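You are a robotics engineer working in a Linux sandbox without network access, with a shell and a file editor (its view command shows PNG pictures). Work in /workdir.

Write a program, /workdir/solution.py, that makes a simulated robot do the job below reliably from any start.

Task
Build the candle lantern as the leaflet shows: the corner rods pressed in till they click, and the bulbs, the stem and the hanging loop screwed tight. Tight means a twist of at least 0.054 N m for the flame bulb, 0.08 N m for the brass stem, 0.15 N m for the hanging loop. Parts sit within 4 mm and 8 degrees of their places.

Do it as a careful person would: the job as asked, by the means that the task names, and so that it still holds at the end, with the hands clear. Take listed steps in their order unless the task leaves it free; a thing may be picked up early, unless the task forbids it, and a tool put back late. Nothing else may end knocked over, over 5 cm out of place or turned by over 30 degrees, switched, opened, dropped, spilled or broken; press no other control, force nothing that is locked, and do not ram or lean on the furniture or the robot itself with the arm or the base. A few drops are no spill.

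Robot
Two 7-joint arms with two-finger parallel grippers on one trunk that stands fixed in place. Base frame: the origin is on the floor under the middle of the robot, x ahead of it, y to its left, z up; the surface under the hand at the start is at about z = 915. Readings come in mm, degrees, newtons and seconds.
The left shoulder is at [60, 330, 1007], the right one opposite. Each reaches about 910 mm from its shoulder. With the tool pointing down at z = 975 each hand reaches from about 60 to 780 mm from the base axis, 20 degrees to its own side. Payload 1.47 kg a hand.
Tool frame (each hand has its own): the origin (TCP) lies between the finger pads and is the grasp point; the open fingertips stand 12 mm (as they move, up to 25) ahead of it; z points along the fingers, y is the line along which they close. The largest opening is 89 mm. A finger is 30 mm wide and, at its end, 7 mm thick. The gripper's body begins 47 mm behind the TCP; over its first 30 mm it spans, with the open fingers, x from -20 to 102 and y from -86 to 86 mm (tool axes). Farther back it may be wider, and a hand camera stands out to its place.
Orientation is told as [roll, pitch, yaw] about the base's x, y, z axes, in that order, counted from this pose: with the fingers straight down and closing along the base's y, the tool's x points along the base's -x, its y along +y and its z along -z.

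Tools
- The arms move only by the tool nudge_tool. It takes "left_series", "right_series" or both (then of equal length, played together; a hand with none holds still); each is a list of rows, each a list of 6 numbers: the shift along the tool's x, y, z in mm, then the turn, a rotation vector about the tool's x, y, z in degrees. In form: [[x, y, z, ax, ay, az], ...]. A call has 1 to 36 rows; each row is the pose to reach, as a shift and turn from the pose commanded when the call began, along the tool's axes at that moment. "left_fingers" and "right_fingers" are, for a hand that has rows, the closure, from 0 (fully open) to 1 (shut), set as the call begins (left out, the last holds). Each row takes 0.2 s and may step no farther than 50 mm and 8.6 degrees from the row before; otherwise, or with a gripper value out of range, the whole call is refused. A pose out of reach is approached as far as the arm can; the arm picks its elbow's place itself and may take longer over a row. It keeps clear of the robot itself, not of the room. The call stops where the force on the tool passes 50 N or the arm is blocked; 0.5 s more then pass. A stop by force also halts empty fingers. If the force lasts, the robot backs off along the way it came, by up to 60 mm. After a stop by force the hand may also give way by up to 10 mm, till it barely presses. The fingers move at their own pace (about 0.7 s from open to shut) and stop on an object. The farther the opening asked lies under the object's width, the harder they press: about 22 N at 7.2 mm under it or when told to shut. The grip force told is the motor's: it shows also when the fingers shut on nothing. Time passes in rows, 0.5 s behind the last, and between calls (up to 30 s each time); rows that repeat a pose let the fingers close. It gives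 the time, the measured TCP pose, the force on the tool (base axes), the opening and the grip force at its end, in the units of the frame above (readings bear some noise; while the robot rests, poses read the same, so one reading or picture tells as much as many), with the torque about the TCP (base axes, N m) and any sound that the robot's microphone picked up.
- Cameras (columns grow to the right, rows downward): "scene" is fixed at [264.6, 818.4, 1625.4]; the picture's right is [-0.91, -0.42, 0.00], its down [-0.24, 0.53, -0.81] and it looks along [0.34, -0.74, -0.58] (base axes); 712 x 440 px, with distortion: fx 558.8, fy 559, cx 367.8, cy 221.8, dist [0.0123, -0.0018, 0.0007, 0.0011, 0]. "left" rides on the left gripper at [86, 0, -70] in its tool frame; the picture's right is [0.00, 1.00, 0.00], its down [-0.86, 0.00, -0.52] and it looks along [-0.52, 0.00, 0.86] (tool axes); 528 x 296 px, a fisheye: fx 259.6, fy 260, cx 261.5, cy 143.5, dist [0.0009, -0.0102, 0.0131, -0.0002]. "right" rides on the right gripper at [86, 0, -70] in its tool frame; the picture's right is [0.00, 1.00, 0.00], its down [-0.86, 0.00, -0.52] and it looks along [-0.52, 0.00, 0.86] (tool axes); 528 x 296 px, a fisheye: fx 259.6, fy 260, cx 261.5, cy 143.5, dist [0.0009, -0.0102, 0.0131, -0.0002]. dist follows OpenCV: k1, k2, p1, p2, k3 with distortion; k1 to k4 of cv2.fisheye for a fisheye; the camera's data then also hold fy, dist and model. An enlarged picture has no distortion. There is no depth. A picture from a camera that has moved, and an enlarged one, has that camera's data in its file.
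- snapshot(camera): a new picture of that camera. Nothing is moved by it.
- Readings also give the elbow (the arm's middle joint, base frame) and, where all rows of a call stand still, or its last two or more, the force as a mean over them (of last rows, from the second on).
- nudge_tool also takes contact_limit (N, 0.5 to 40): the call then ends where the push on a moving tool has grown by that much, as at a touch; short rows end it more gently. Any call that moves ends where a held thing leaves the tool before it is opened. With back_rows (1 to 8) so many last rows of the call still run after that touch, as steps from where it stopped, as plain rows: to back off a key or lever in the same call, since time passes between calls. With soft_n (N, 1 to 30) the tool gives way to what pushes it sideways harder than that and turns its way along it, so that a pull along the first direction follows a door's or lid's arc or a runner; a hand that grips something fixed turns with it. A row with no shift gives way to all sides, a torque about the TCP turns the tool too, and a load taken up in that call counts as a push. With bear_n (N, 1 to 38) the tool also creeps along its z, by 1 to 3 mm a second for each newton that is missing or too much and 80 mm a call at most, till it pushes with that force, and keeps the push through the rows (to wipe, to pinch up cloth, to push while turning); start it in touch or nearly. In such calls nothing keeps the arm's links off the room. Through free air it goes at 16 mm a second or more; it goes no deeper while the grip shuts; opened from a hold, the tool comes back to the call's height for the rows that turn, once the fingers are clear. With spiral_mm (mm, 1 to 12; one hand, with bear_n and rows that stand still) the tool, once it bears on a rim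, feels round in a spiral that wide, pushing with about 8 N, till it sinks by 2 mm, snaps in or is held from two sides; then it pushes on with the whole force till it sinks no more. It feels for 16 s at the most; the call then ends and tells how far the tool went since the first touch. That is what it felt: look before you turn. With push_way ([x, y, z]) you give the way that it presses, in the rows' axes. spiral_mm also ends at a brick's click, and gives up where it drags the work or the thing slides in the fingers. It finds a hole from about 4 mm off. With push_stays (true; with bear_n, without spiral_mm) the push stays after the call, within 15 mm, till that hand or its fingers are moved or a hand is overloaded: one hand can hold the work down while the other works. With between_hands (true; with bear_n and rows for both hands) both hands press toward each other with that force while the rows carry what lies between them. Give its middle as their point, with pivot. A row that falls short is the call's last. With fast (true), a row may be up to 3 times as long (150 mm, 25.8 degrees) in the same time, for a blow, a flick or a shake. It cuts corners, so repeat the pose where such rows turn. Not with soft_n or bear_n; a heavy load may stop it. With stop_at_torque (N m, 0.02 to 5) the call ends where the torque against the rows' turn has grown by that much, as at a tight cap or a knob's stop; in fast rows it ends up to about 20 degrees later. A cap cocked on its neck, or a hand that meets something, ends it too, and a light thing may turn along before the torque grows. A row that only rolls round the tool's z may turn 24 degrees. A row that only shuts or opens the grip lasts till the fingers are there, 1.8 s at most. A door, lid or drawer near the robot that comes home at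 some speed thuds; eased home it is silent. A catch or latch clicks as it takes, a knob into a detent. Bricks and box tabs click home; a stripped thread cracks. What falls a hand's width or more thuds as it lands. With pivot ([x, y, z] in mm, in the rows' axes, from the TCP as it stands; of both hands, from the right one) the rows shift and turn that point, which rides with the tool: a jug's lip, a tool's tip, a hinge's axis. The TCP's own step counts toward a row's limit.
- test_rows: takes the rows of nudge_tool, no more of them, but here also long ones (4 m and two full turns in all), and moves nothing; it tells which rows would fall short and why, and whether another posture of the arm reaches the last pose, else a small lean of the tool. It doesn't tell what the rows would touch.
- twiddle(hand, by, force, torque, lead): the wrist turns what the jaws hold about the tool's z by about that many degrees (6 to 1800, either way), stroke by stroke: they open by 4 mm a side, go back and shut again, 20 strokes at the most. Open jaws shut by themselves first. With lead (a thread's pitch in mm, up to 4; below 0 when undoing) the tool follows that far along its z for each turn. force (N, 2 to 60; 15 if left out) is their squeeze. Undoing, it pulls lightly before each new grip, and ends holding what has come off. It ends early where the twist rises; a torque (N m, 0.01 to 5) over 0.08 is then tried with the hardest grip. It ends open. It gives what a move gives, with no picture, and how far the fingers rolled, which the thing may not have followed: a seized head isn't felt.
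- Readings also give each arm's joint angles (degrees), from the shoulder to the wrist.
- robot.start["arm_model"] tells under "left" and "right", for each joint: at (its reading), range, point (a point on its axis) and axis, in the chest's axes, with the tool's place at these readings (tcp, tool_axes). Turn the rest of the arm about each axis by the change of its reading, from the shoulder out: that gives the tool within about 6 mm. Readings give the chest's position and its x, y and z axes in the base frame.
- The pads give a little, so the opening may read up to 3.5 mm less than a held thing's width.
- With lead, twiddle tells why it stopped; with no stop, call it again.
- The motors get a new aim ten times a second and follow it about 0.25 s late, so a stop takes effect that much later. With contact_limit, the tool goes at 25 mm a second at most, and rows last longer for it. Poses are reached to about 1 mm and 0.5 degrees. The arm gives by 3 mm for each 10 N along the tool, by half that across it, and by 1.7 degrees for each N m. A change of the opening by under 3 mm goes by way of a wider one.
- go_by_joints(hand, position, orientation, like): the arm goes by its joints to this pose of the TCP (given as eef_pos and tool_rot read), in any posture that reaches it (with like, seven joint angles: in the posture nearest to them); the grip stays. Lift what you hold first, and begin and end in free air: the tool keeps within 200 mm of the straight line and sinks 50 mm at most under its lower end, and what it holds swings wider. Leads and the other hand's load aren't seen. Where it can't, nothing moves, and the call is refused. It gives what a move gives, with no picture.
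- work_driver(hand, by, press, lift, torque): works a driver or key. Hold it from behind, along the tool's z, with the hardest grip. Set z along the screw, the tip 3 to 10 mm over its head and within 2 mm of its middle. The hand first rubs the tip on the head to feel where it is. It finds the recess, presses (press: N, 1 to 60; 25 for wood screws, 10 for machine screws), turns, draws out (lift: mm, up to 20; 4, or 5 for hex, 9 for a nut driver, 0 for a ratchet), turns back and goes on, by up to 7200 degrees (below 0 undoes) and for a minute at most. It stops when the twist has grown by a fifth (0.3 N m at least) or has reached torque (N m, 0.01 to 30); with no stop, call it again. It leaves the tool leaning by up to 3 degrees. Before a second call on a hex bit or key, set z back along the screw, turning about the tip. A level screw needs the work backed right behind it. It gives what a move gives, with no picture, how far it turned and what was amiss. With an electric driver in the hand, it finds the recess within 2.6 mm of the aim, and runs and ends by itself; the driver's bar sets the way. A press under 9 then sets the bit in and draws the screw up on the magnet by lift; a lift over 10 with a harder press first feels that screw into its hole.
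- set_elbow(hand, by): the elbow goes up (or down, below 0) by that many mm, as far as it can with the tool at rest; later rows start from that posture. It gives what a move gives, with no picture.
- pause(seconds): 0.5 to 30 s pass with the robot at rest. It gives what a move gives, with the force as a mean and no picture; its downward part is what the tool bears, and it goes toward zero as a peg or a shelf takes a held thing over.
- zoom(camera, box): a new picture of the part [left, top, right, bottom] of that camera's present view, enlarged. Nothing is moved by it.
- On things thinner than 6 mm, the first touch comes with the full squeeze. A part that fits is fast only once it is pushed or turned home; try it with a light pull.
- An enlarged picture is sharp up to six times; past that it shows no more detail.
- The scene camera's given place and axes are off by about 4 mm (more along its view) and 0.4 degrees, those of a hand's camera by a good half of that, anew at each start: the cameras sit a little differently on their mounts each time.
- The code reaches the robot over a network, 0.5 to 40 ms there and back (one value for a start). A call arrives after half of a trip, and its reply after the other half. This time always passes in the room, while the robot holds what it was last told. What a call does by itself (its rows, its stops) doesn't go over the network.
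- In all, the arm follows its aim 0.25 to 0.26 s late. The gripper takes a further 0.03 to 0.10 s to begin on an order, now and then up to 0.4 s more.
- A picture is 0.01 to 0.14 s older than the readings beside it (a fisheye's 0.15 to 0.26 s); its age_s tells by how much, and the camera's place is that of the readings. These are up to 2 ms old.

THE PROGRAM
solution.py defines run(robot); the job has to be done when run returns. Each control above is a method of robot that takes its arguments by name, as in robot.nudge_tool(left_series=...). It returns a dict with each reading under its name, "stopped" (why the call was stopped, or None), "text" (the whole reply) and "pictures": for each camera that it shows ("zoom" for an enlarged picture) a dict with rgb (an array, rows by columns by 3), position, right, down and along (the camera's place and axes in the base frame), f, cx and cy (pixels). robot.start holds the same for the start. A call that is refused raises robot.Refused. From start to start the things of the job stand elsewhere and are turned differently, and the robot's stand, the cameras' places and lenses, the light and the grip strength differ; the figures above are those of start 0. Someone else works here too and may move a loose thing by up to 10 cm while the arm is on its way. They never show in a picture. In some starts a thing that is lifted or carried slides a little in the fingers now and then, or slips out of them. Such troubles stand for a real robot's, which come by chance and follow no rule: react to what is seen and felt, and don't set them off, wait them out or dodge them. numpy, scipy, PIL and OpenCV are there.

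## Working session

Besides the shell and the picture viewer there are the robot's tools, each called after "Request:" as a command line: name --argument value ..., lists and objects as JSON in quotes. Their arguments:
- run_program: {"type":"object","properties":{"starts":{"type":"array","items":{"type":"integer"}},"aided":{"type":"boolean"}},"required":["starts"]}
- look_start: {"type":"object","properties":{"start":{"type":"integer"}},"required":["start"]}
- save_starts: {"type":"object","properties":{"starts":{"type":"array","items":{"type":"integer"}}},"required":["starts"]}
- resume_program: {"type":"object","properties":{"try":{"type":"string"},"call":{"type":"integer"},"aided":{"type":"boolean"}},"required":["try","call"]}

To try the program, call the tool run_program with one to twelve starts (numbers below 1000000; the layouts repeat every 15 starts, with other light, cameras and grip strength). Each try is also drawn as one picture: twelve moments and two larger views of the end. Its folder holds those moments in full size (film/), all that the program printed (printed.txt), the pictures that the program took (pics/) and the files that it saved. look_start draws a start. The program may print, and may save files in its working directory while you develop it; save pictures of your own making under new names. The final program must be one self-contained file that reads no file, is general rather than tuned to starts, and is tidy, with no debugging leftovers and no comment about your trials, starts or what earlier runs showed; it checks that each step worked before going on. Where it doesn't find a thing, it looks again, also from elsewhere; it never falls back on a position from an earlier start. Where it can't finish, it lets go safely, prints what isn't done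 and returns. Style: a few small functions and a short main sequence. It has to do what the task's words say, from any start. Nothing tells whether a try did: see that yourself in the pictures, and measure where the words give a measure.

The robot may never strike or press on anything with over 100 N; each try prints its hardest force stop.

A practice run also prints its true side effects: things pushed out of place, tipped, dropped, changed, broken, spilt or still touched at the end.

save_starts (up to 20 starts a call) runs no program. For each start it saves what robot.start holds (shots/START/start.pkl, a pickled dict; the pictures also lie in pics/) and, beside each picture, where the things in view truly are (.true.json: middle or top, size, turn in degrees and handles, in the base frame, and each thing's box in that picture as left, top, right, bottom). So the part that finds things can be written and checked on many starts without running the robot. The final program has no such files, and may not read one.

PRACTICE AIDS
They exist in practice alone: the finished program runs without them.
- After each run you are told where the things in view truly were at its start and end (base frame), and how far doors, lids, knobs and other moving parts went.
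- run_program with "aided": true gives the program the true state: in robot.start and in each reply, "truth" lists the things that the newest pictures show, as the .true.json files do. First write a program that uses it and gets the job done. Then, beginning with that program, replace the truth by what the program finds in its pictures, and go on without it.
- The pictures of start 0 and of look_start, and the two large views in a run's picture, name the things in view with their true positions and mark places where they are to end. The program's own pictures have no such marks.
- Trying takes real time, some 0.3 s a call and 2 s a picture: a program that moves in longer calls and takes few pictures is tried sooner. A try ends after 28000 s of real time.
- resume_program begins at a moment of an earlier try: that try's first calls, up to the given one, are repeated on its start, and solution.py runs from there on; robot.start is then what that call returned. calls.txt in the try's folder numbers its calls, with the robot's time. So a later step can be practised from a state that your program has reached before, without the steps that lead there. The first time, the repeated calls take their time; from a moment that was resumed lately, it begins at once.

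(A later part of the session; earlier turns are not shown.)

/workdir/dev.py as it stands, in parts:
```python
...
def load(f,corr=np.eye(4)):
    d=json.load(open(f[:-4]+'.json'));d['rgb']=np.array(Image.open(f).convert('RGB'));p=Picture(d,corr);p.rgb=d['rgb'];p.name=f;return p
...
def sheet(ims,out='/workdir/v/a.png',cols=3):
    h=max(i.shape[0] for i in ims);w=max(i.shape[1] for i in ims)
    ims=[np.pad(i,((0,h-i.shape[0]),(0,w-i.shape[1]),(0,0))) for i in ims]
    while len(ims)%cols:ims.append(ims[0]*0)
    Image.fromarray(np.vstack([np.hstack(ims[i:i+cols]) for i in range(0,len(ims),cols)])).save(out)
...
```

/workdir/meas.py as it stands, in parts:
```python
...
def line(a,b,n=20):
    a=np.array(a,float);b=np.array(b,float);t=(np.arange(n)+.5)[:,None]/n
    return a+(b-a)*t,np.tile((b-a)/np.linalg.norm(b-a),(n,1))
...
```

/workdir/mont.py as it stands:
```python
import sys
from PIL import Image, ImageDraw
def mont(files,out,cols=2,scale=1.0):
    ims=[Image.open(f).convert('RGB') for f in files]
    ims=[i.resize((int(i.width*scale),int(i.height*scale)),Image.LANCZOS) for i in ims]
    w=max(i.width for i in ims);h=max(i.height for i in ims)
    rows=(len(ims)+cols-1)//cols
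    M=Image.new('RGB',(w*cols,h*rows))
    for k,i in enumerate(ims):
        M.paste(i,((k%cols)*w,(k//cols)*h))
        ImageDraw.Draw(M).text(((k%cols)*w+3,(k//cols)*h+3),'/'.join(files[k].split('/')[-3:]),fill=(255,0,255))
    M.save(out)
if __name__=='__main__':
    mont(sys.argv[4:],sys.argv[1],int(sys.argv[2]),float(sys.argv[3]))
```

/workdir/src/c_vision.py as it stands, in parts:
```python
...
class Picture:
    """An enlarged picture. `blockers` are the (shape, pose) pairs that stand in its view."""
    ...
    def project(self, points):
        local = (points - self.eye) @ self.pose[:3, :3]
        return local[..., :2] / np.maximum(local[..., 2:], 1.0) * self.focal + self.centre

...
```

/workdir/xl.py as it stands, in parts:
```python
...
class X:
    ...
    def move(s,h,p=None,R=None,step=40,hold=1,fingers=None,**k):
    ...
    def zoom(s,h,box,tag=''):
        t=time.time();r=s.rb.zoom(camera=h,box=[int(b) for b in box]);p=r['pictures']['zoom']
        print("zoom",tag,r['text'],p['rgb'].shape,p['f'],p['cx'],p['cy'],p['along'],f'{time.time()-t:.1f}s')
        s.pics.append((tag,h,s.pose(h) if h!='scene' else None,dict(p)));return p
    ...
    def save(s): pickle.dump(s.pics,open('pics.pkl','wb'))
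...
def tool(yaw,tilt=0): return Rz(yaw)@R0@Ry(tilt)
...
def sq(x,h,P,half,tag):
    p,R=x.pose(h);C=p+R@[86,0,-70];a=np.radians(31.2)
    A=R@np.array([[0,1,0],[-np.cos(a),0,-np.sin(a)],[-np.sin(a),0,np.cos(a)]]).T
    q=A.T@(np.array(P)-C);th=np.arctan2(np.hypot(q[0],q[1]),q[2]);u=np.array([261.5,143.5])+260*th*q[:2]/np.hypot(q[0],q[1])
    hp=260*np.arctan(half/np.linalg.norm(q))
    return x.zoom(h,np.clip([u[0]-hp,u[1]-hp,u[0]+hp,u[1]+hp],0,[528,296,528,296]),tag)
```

Request:
run_program --starts '[4,1,2]' --aided true

```text
start 4: the program crashed; ended at 13 s after 6 calls; force stops 0; side effects: none; picture: runs/007_start4/film.png
truly, at the start (base frame, mm): lantern base middle [522.0, 114.0, 951.0], turned 168.0 degrees; brass spacer middle [604.0, 253.0, 926.0], turned -86.0 degrees; candle arm cross middle [614.0, 398.0, 945.0], turned -88.0 degrees; candle sleeve middle [482.0, 259.0, 937.0], turned -160.0 degrees; candle sleeve middle [346.0, -27.0, 937.0], turned -31.0 degrees; candle sleeve middle [371.0, 95.0, 937.0], turned -177.0 degrees; candle sleeve middle [754.0, -180.0, 937.0], turned -163.0 degrees; arched top frame middle [420.0, 412.0, 945.0], turned -140.0 degrees; brass rosette middle [332.0, 218.0, 919.0], turned 140.0 degrees; flame bulb middle [713.0, 78.0, 944.0], turned -175.0 degrees; corner rod middle [631.0, -53.0, 1004.0], turned 180.0 degrees; flame bulb middle [305.0, 97.0, 944.0], turned 147.0 degrees; corner rod middle [630.0, -103.0, 1004.0], turned 180.0 degrees; flame bulb middle [324.0, -113.0, 944.0], turned 94.0 degrees; corner rod middle [630.0, -153.0, 1004.0], turned 180.0 degrees; flame bulb middle [529.0, -105.0, 944.0], turned 23.0 degrees
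truly, at the end (base frame, mm): lantern base middle [522.0, 114.0, 951.0], turned 168.0 degrees; brass spacer middle [604.0, 253.0, 926.0], turned -86.0 degrees; candle arm cross middle [614.0, 398.0, 945.0], turned -88.0 degrees; candle sleeve middle [482.0, 259.0, 937.0], turned -160.0 degrees; candle sleeve middle [346.0, -27.0, 937.0], turned -31.0 degrees; candle sleeve middle [371.0, 95.0, 937.0], turned -177.0 degrees; candle sleeve middle [754.0, -180.0, 937.0], turned -163.0 degrees; arched top frame middle [420.0, 412.0, 945.0], turned -140.0 degrees; brass rosette middle [332.0, 218.0, 919.0], turned 140.0 degrees; flame bulb middle [713.0, 78.0, 944.0], turned -175.0 degrees; corner rod middle [631.0, -53.0, 1004.0], turned 180.0 degrees; flame bulb middle [305.0, 97.0, 944.0], turned 147.0 degrees; corner rod middle [630.0, -103.0, 1004.0], turned 180.0 degrees; flame bulb middle [324.0, -113.0, 944.0], turned 94.0 degrees; corner rod middle [630.0, -153.0, 1004.0], turned 180.0 degrees; flame bulb middle [529.0, -105.0, 944.0], turned 23.0 degrees
wall 1797900946.9428854
nudge_tool left t=1.7 p=[377.6, 329.7, 1251.0] r=[-0.1, 0.0, 0.0] F=[-0.1, -0.3, 0.2] M=[-0.01, -0.01, -0.01] o=88.6 g=0.1 stop=None left joints allow a turn about the tool's z of: [60.0, -360.0] [] 1.3s
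nudge_tool right t=5.0 p=[372.1, -250.6, 1167.8] r=[0.2, -0.2, -62.2] F=[-0.2, 0.1, -1.2] M=[0.01, 0.01, 0.01] o=89.0 g=0.0 stop=None right hand out of reach, approached as far as the arm can: row 10 (row 10: the arm would meet the robot's body; short by 36.0 mm and 7.0 degrees) | right joints allow a turn about the tool's z of: [0.0, -360.0] [] 2.4s
nudge_tool left t=8.3 p=[382.6, 331.5, 1248.4] r=[0.1, -0.1, 89.9] F=[0.2, 0.4, -0.2] M=[-0.01, 0.03, 0.0] o=88.6 g=0.1 stop=None left joints allow a turn about the tool's z of: [150.0, -270.0] [] 2.4s
nudge_tool left t=10.8 p=[380.1, 229.7, 1288.5] r=[-0.3, -55.1, 90.5] F=[0.2, -0.1, -0.2] M=[0.02, 0.02, -0.02] o=88.6 g=0.1 stop=None left joints allow a turn about the tool's z of: [100.0, -240.0] [] 2.7s
nudge_tool right t=13.4 p=[372.4, -250.1, 1168.0] r=[0.2, -0.2, -62.2] F=[0.8, 0.6, 0.6] M=[0.0, 0.01, -0.02] o=89.0 g=0.1 stop=None right joints allow a turn about the tool's z of: [0.0, -360.0] [] 1.9s
Traceback (most recent call last):
  File "solution.py", line 12, in run
    sq(x,'left',[380,-100,1200],110,'front')
    ~~^^^^^^^^^^^^^^^^^^^^^^^^^^^^^^^^^^^^^^
  File "/workdir/xl.py", line 47, in sq
    return x.zoom(h,np.clip([u[0]-hp,u[1]-hp,u[0]+hp,u[1]+hp],0,[528,296,528,296]),tag)
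           ~~~~~~^^^^^^^^^^^^^^^^^^^^^^^^^^^^^^^^^^^^^^^^^^^^^^^^^^^^^^^^^^^^^^^^^^^^^^
  File "/workdir/xl.py", line 24, in zoom
    t=time.time();r=s.rb.zoom(camera=h,box=[int(b) for b in box]);p=r['pictures']['zoom']
                    ~~~~~~~~~^^^^^^^^^^^^^^^^^^^^^^^^^^^^^^^^^^^^
Refused: the box must be [left, top, right, bottom]

start 1: the program crashed; ended at 13 s after 6 calls; force stops 0; side effects: none; picture: runs/007_start1/film.png
truly, at the start (base frame, mm): lantern base middle [616.0, 58.0, 951.0], turned 82.0 degrees; brass spacer middle [494.0, 198.0, 926.0], turned 133.0 degrees; candle arm cross middle [662.0, 321.0, 945.0], turned -59.0 degrees; candle sleeve middle [391.0, 33.0, 937.0], turned -101.0 degrees; candle sleeve middle [471.0, -57.0, 937.0], turned 62.0 degrees; candle sleeve middle [487.0, -128.0, 937.0], turned 65.0 degrees; candle sleeve middle [581.0, -359.0, 937.0], turned -158.0 degrees; arched top frame middle [432.0, 357.0, 945.0], turned 3.0 degrees; brass rosette middle [480.0, 30.0, 919.0], turned 2.0 degrees; flame bulb middle [390.0, -67.0, 944.0], turned 160.0 degrees; corner rod middle [698.0, -123.0, 1004.0], turned 178.0 degrees; flame bulb middle [338.0, -276.0, 944.0], turned -55.0 degrees; corner rod middle [696.0, -173.0, 1004.0], turned 178.0 degrees; flame bulb middle [508.0, -262.0, 944.0], turned -76.0 degrees; corner rod middle [695.0, -223.0, 1004.0], turned 178.0 degrees; flame bulb middle [489.0, -325.0, 944.0], turned -93.0 degrees
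truly, at the end (base frame, mm): lantern base middle [616.0, 58.0, 951.0], turned 82.0 degrees; brass spacer middle [494.0, 198.0, 926.0], turned 133.0 degrees; candle arm cross middle [662.0, 321.0, 945.0], turned -59.0 degrees; candle sleeve middle [391.0, 33.0, 937.0], turned -101.0 degrees; candle sleeve middle [471.0, -57.0, 937.0], turned 62.0 degrees; candle sleeve middle [487.0, -128.0, 937.0], turned 65.0 degrees; candle sleeve middle [581.0, -359.0, 937.0], turned -158.0 degrees; arched top frame middle [432.0, 357.0, 945.0], turned 3.0 degrees; brass rosette middle [480.0, 30.0, 919.0], turned 2.0 degrees; flame bulb middle [390.0, -67.0, 944.0], turned 160.0 degrees; corner rod middle [698.0, -123.0, 1004.0], turned 178.0 degrees; flame bulb middle [338.0, -276.0, 944.0], turned -55.0 degrees; corner rod middle [696.0, -173.0, 1004.0], turned 178.0 degrees; flame bulb middle [508.0, -262.0, 944.0], turned -76.0 degrees; corner rod middle [695.0, -223.0, 1004.0], turned 178.0 degrees; flame bulb middle [489.0, -325.0, 944.0], turned -93.0 degrees
wall 1797900944.3495777
nudge_tool left t=1.9 p=[379.9, 327.7, 1250.8] r=[-0.1, 0.0, 0.0] F=[0.0, -1.2, 0.3] M=[0.01, -0.01, -0.02] o=88.6 g=0.0 stop=None left joints allow a turn about the tool's z of: [10.0, -360.0] [] 1.4s
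nudge_tool right t=5.2 p=[379.6, -99.5, 1150.0] r=[0.1, 0.1, -90.0] F=[-0.9, -0.3, 0.0] M=[0.01, -0.01, 0.01] o=89.0 g=0.1 stop=None right joints allow a turn about the tool's z of: [230.0, -130.0] [] 2.1s
nudge_tool left t=8.6 p=[379.9, 332.8, 1249.4] r=[0.0, -0.2, 89.9] F=[0.2, -1.1, 0.2] M=[-0.01, -0.01, -0.03] o=88.6 g=0.0 stop=None left joints allow a turn about the tool's z of: [150.0, -280.0] [] 2.8s
nudge_tool left t=11.1 p=[380.3, 229.0, 1289.5] r=[-0.2, -54.7, 90.2] F=[-0.4, 0.1, 0.2] M=[0.03, 0.01, 0.01] o=88.6 g=0.0 stop=None left joints allow a turn about the tool's z of: [100.0, -240.0] [] 1.8s
nudge_tool right t=13.0 p=[379.7, -99.6, 1150.2] r=[0.1, 0.1, -90.0] F=[1.3, 0.3, -0.6] M=[0.04, -0.01, 0.0] o=89.0 g=0.1 stop=None right joints allow a turn about the tool's z of: [230.0, -130.0] [] 2.1s
Traceback (most recent call last):
  File "solution.py", line 12, in run
    sq(x,'left',[380,-100,1200],110,'front')
    ~~^^^^^^^^^^^^^^^^^^^^^^^^^^^^^^^^^^^^^^
  File "/workdir/xl.py", line 47, in sq
    return x.zoom(h,np.clip([u[0]-hp,u[1]-hp,u[0]+hp,u[1]+hp],0,[528,296,528,296]),tag)
           ~~~~~~^^^^^^^^^^^^^^^^^^^^^^^^^^^^^^^^^^^^^^^^^^^^^^^^^^^^^^^^^^^^^^^^^^^^^^
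  File "/workdir/xl.py", line 24, in zoom
    t=time.time();r=s.rb.zoom(camera=h,box=[int(b) for b in box]);p=r['pictures']['zoom']
                    ~~~~~~~~~^^^^^^^^^^^^^^^^^^^^^^^^^^^^^^^^^^^^
Refused: the box must be [left, top, right, bottom]

start 2: the program crashed; ended at 13 s after 6 calls; force stops 0; side effects: none; picture: runs/007_start2/film.png
truly, at the start (base frame, mm): lantern base middle [519.0, 131.0, 951.0], turned -144.0 degrees; brass spacer middle [744.0, 132.0, 926.0], turned 3.0 degrees; candle arm cross middle [662.0, 366.0, 945.0], turned 106.0 degrees; candle sleeve middle [758.0, -232.0, 937.0], turned -38.0 degrees; candle sleeve middle [667.0, 17.0, 937.0], turned 95.0 degrees; candle sleeve middle [770.0, -67.0, 937.0], turned -154.0 degrees; candle sleeve middle [355.0, -178.0, 937.0], turned -127.0 degrees; arched top frame middle [464.0, 378.0, 945.0], turned -74.0 degrees; brass rosette middle [686.0, 168.0, 919.0], turned -82.0 degrees; flame bulb middle [369.0, 8.0, 944.0], turned -75.0 degrees; corner rod middle [646.0, -83.0, 1004.0], turned 168.0 degrees; flame bulb middle [326.0, 167.0, 944.0], turned 143.0 degrees; corner rod middle [635.0, -132.0, 1004.0], turned 168.0 degrees; flame bulb middle [330.0, -93.0, 944.0], turned -63.0 degrees; corner rod middle [625.0, -181.0, 1004.0], turned 168.0 degrees; flame bulb middle [502.0, -170.0, 944.0], turned 97.0 degrees
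truly, at the end (base frame, mm): lantern base middle [519.0, 131.0, 951.0], turned -144.0 degrees; brass spacer middle [744.0, 132.0, 926.0], turned 3.0 degrees; candle arm cross middle [662.0, 366.0, 945.0], turned 106.0 degrees; candle sleeve middle [758.0, -232.0, 937.0], turned -38.0 degrees; candle sleeve middle [667.0, 17.0, 937.0], turned 95.0 degrees; candle sleeve middle [770.0, -67.0, 937.0], turned -154.0 degrees; candle sleeve middle [355.0, -178.0, 937.0], turned -127.0 degrees; arched top frame middle [464.0, 378.0, 945.0], turned -74.0 degrees; brass rosette middle [686.0, 168.0, 919.0], turned -82.0 degrees; flame bulb middle [369.0, 8.0, 944.0], turned -75.0 degrees; corner rod middle [646.0, -83.0, 1004.0], turned 168.0 degrees; flame bulb middle [326.0, 167.0, 944.0], turned 143.0 degrees; corner rod middle [635.0, -132.0, 1004.0], turned 168.0 degrees; flame bulb middle [330.0, -93.0, 944.0], turned -63.0 degrees; corner rod middle [625.0, -181.0, 1004.0], turned 168.0 degrees; flame bulb middle [502.0, -170.0, 944.0], turned 97.0 degrees
wall 1797900944.1983445
nudge_tool left t=1.7 p=[379.0, 329.2, 1249.5] r=[0.0, 0.0, 0.0] F=[0.5, -1.0, 0.6] M=[-0.01, -0.01, -0.03] o=88.8 g=0.0 stop=None left joints allow a turn about the tool's z of: [10.0, -360.0] [] 1.1s
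nudge_tool right t=5.0 p=[379.8, -101.9, 1149.4] r=[0.0, -0.2, -90.0] F=[0.8, -0.3, -0.2] M=[-0.03, -0.03, 0.0] o=88.6 g=0.2 stop=None right joints allow a turn about the tool's z of: [230.0, -130.0] [] 2.0s
nudge_tool left t=8.4 p=[381.5, 330.7, 1251.2] r=[0.0, -0.1, 90.1] F=[-0.4, -0.4, 0.1] M=[0.01, -0.01, 0.01] o=88.8 g=0.0 stop=None left joints allow a turn about the tool's z of: [100.0, -270.0] [] 2.8s
nudge_tool left t=10.9 p=[380.0, 230.9, 1289.1] r=[0.3, -54.9, 89.7] F=[0.0, 0.0, 0.0] M=[0.01, 0.03, -0.04] o=88.8 g=0.0 stop=None left joints allow a turn about the tool's z of: [100.0, -240.0] [] 1.7s
nudge_tool right t=12.8 p=[379.8, -101.4, 1149.6] r=[0.0, -0.2, -89.9] F=[0.7, 0.6, 0.3] M=[0.04, 0.0, -0.01] o=88.6 g=0.0 stop=None right joints allow a turn about the tool's z of: [230.0, -130.0] [] 2.0s
Traceback (most recent call last):
  File "solution.py", line 12, in run
    sq(x,'left',[380,-100,1200],110,'front')
    ~~^^^^^^^^^^^^^^^^^^^^^^^^^^^^^^^^^^^^^^
  File "/workdir/xl.py", line 47, in sq
    return x.zoom(h,np.clip([u[0]-hp,u[1]-hp,u[0]+hp,u[1]+hp],0,[528,296,528,296]),tag)
           ~~~~~~^^^^^^^^^^^^^^^^^^^^^^^^^^^^^^^^^^^^^^^^^^^^^^^^^^^^^^^^^^^^^^^^^^^^^^
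  File "/workdir/xl.py", line 24, in zoom
    t=time.time();r=s.rb.zoom(camera=h,box=[int(b) for b in box]);p=r['pictures']['zoom']
                    ~~~~~~~~~^^^^^^^^^^^^^^^^^^^^^^^^^^^^^^^^^^^^
Refused: the box must be [left, top, right, bottom]
```

```bash
cd /workdir && ls runs; grep wall runs/00[6-9]*/printed.txt; grep nudge runs/*_start1/printed.txt | cut -c1-200| sed 's/F=.*o=/o=/'; python3 mont.py v/a.png 4 0.85 $(ls runs/*_start1/pics/*zoom.png | sed -n '1,2p;5,6p;9,13p')
```

```text
001_start0
003_start0
004_start4
005_start6
007_start1
007_start2
007_start4
runs/007_start1/printed.txt:wall 1797900944.3495777
runs/007_start2/printed.txt:wall 1797900944.1983445
runs/007_start4/printed.txt:wall 1797900946.9428854
nudge_tool left t=1.9 p=[379.9, 327.7, 1250.8] r=[-0.1, 0.0, 0.0] o=88.6 g=0.0 stop=None left joints allow a turn about the tool's z of: [10.0, -360.0] [] 1.4
nudge_tool right t=5.2 p=[379.6, -99.5, 1150.0] r=[0.1, 0.1, -90.0] o=89.0 g=0.1 stop=None right joints allow a turn about the tool's z of: [230.0, -130.0] []
nudge_tool left t=8.6 p=[379.9, 332.8, 1249.4] r=[0.0, -0.2, 89.9] o=88.6 g=0.0 stop=None left joints allow a turn about the tool's z of: [150.0, -280.0] [] 
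nudge_tool left t=11.1 p=[380.3, 229.0, 1289.5] r=[-0.2, -54.7, 90.2] o=88.6 g=0.0 stop=None left joints allow a turn about the tool's z of: [100.0, -240.0] [] 
nudge_tool right t=13.0 p=[379.7, -99.6, 1150.2] r=[0.1, 0.1, -90.0] o=89.0 g=0.1 stop=None right joints allow a turn about the tool's z of: [230.0, -130.0] [] ls: cannot access 'runs/*_start1/pics/*zoom.png': No such file or directory
Traceback (most recent call last):
  File "/workdir/mont.py", line 14, in <module>
    mont(sys.argv[4:],sys.argv[1],int(sys.argv[2]),float(sys.argv[3]))
    ~~~~^^^^^^^^^^^^^^^^^^^^^^^^^^^^^^^^^^^^^^^^^^^^^^^^^^^^^^^^^^^^^^
  File "/workdir/mont.py", line 6, in mont
    w=max(i.width for i in ims);h=max(i.height for i in ims)
ValueError: max() iterable argument is empty
```

```bash
cd /workdir && cat > solution.py <<'E'
import sys,os;sys.path.insert(0,'/workdir')
from xl import *
def run(robot):
    x=X(robot)
    x.move('left',[380,330,1250])
    x.move('right',[380,-100,1150],tool(-90),hold=2)
    for a in (90,180,270):x.move('left',[380,330,1250],tool(a),hold=0)
    x.move('left',[380,200,1230],tool(270,-45),hold=3)
    for f in (0,0.4,0.65,0.85,1):
        x.move('right',fingers=f,hold=6)
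        sq(x,'left',[380,-100,1200],110,'front')
        x.zoom('right',[170,110,354,296],'own')
    sq(x,'left',[380,-100,1300],220,'front')
    x.move('right',[380,-100,1150],tool(-180),hold=3,fingers=0.65)
    sq(x,'left',[380,-100,1200],110,'side')
    sq(x,'left',[380,-100,1300],220,'side')
    x.save()
E
```

```text
(no output)
```

Request:
run_program --starts '[1]' --aided true

```text
start 1: the program ran to its end; ended at 31 s after 25 calls; force stops 0; side effects: none; picture: runs/008_start1/film.png
truly, at the start (base frame, mm): lantern base middle [616.0, 58.0, 951.0], turned 82.0 degrees; brass spacer middle [494.0, 198.0, 926.0], turned 133.0 degrees; candle arm cross middle [662.0, 321.0, 945.0], turned -59.0 degrees; candle sleeve middle [391.0, 33.0, 937.0], turned -101.0 degrees; candle sleeve middle [471.0, -57.0, 937.0], turned 62.0 degrees; candle sleeve middle [487.0, -128.0, 937.0], turned 65.0 degrees; candle sleeve middle [581.0, -359.0, 937.0], turned -158.0 degrees; arched top frame middle [432.0, 357.0, 945.0], turned 3.0 degrees; brass rosette middle [480.0, 30.0, 919.0], turned 2.0 degrees; flame bulb middle [390.0, -67.0, 944.0], turned 160.0 degrees; corner rod middle [698.0, -123.0, 1004.0], turned 178.0 degrees; flame bulb middle [338.0, -276.0, 944.0], turned -55.0 degrees; corner rod middle [696.0, -173.0, 1004.0], turned 178.0 degrees; flame bulb middle [508.0, -262.0, 944.0], turned -76.0 degrees; corner rod middle [695.0, -223.0, 1004.0], turned 178.0 degrees; flame bulb middle [489.0, -325.0, 944.0], turned -93.0 degrees
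truly, at the end (base frame, mm): lantern base middle [616.0, 58.0, 951.0], turned 82.0 degrees; brass spacer middle [494.0, 198.0, 926.0], turned 133.0 degrees; candle arm cross middle [662.0, 321.0, 945.0], turned -59.0 degrees; candle sleeve middle [391.0, 33.0, 937.0], turned -101.0 degrees; candle sleeve middle [471.0, -57.0, 937.0], turned 62.0 degrees; candle sleeve middle [487.0, -128.0, 937.0], turned 65.0 degrees; candle sleeve middle [581.0, -359.0, 937.0], turned -158.0 degrees; arched top frame middle [432.0, 357.0, 945.0], turned 3.0 degrees; brass rosette middle [480.0, 30.0, 919.0], turned 2.0 degrees; flame bulb middle [390.0, -67.0, 944.0], turned 160.0 degrees; corner rod middle [698.0, -123.0, 1004.0], turned 178.0 degrees; flame bulb middle [338.0, -276.0, 944.0], turned -55.0 degrees; corner rod middle [696.0, -173.0, 1004.0], turned 178.0 degrees; flame bulb middle [508.0, -262.0, 944.0], turned -76.0 degrees; corner rod middle [695.0, -223.0, 1004.0], turned 178.0 degrees; flame bulb middle [489.0, -325.0, 944.0], turned -93.0 degrees
] 2.8s
zoom own 2.40 times; it has an f, cx and cy of its own (528, 528, 3) 624.2 262.3 87.5 [ 4.000e-04 -5.204e-01 -8.539e-01] 1.8s
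nudge_tool right t=20.6 p=[379.5, -99.3, 1150.1] r=[0.0, -0.2, -90.1] F=[0.6, 0.4, 0.4] M=[0.02, 0.0, -0.01] o=52.7 g=0.1 stop=None right joints allow a turn about the tool's z of: [230.0, -130.0] [] 1.9s
zoom front 3.55 times; it has an f, cx and cy of its own (528, 528, 3) 921.7 263.8 68.0 [-0.0022 -0.9719 -0.2352] 1.7s
zoom own 2.40 times; it has an f, cx and cy of its own (528, 528, 3) 624.2 262.3 87.5 [ 5.000e-04 -5.204e-01 -8.539e-01] 1.4s
nudge_tool right t=22.7 p=[379.5, -99.3, 1150.1] r=[0.0, -0.2, -90.1] F=[0.4, 0.8, -0.7] M=[0.0, 0.01, 0.0] o=31.2 g=0.1 stop=None right joints allow a turn about the tool's z of: [230.0, -130.0] [] 1.7s
zoom front 3.55 times; it has an f, cx and cy of its own (528, 528, 3) 921.7 263.8 68.0 [-0.0021 -0.9719 -0.2352] 2.1s
zoom own 2.40 times; it has an f, cx and cy of its own (528, 528, 3) 624.2 262.3 87.5 [ 4.000e-04 -5.204e-01 -8.539e-01] 1.3s
nudge_tool right t=25.0 p=[379.4, -99.3, 1150.1] r=[0.0, -0.2, -90.1] F=[0.0, -0.6, 0.8] M=[-0.03, 0.01, 0.01] o=12.7 g=0.2 stop=None right joints allow a turn about the tool's z of: [230.0, -130.0] [] 2.0s
zoom front 3.55 times; it has an f, cx and cy of its own (528, 528, 3) 921.7 263.8 68.0 [-0.0021 -0.9719 -0.2352] 1.6s
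zoom own 2.40 times; it has an f, cx and cy of its own (528, 528, 3) 624.2 262.3 87.5 [ 4.000e-04 -5.204e-01 -8.539e-01] 1.4s
nudge_tool right t=27.2 p=[379.5, -99.3, 1150.1] r=[0.0, -0.2, -90.1] F=[-0.8, 0.5, 0.7] M=[0.02, 0.03, 0.0] o=0.0 g=22.6 stop=None right joints allow a turn about the tool's z of: [230.0, -130.0] [] 1.7s
zoom front 3.55 times; it has an f, cx and cy of its own (528, 528, 3) 921.7 263.8 68.0 [-0.0022 -0.9719 -0.2352] 1.6s
zoom own 2.40 times; it has an f, cx and cy of its own (528, 528, 3) 624.2 262.3 87.5 [ 5.000e-04 -5.204e-01 -8.539e-01] 1.4s
zoom front 1.68 times; it has an f, cx and cy of its own (528, 528, 3) 436.6 263.8 116.0 [-0.0022 -0.9719 -0.2352] 2.8s
nudge_tool right t=30.7 p=[380.1, -100.7, 1150.0] r=[-0.1, 0.0, -179.9] F=[-0.6, 0.7, 1.2] M=[0.03, 0.01, -0.03] o=30.8 g=0.1 stop=None right joints allow a turn about the tool's z of: [140.0, -220.0] [] 2.8s
zoom side 3.55 times; it has an f, cx and cy of its own (528, 528, 3) 921.7 263.8 68.0 [-0.0023 -0.9719 -0.2352] 2.1s
zoom side 1.68 times; it has an f, cx and cy of its own (528, 528, 3) 436.6 263.8 116.0 [-0.0023 -0.9719 -0.2352] 1.5s
```

```bash
cd /workdir && R=$(ls -d runs/*_start1 | tail -1); echo $R; grep nudge $R/printed.txt | cut -c1-200| sed 's/F=.*o=/o=/;s/stop=.*//'; cat > t.py <<E
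from dev import *
import xl
P=pickle.load(open('$R/pics.pkl','rb'))
T=[p for p in P if p[0]=='own'][0][2]
def ortho(d,origin,e,w,h,s):
    pc=Picture(d);u,z=np.meshgrid(np.arange(-w*s,w*s)/s,np.arange(h[1]*s,h[0]*s,-1)/s)
    g=pc.project(np.array(origin)+u[...,None]*np.array(e)+z[...,None]*UP).astype(np.float32);im=cv2.remap((255*(d['rgb']/255)**.6).astype(np.uint8),g[...,0],g[...,1],cv2.INTER_CUBIC)
    st=10 if s>3 else 20
    for k in range(h[0],h[1]):
        if k%st==0: cv2.line(im,(0,int((h[1]-k)*s)),(im.shape[1],int((h[1]-k)*s)),(0,160,255),1);cv2.putText(im,str(k),(2,int((h[1]-k)*s)-2),0,.4,(255,0,0))
    for k in range(-w,w):
        if k%st==0: cv2.line(im,(int((k+w)*s),0),(int((k+w)*s),im.shape[0]),(0,160,255),1);cv2.putText(im,str(abs(k)),(int((k+w)*s)+1,10),0,.35,(255,0,0))
    return im
o=T[0];print(o)
F=[p[3] for p in P if p[0]=='front'];S=[p[3] for p in P if p[0]=='side']
a=[ortho(F[i],o+[0,15,0],[1,0,0],90,(-35,90),3.3) for i in (0,1,2,3,4)]+[ortho(S[0],o+[0,15,0],[1,0,0],90,(-35,90),3.3)]
sheet(a,'v/a.png')
sheet([ortho(F[5],o,[1,0,0],160,(-40,340),2),ortho(S[1],o,[1,0,0],160,(-40,340),2)],'v/b.png',2)
E
python3 t.py
```

```text
runs/008_start1
nudge_tool left t=1.9 p=[380.3, 328.3, 1251.3] r=[-0.1, 0.0, 0.0] o=88.6 g=0.0 
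nudge_tool right t=5.3 p=[379.3, -99.3, 1150.1] r=[0.0, -0.2, -90.1] o=89.0 g=0.0 
nudge_tool left t=8.2 p=[379.8, 332.3, 1249.1] r=[0.0, -0.2, 90.1] o=88.6 g=0.0 
nudge_tool left t=11.1 p=[379.7, 330.2, 1249.9] r=[0.0, 0.2, -179.9] o=88.6 g=0.1 
nudge_tool left t=14.0 p=[380.0, 329.3, 1250.4] r=[-0.1, 0.0, -90.2] o=88.6 g=0.0 
nudge_tool left t=16.3 p=[380.5, 201.7, 1230.3] r=[-0.1, -45.2, -90.1] o=88.6 g=0.2 
nudge_tool right t=18.2 p=[379.5, -99.3, 1150.1] r=[0.0, -0.2, -90.1] o=89.0 g=0.0 
nudge_tool right t=20.6 p=[379.5, -99.3, 1150.1] r=[0.0, -0.2, -90.1] o=52.7 g=0.1 
nudge_tool right t=22.7 p=[379.5, -99.3, 1150.1] r=[0.0, -0.2, -90.1] o=31.2 g=0.1 
nudge_tool right t=25.0 p=[379.4, -99.3, 1150.1] r=[0.0, -0.2, -90.1] o=12.7 g=0.2 
nudge_tool right t=27.2 p=[379.5, -99.3, 1150.1] r=[0.0, -0.2, -90.1] o=0.0 g=22.6 
nudge_tool right t=30.7 p=[380.1, -100.7, 1150.0] r=[-0.1, 0.0, -179.9] o=30.8 g=0.1 
[ 379.5  -99.3 1150.1]
```

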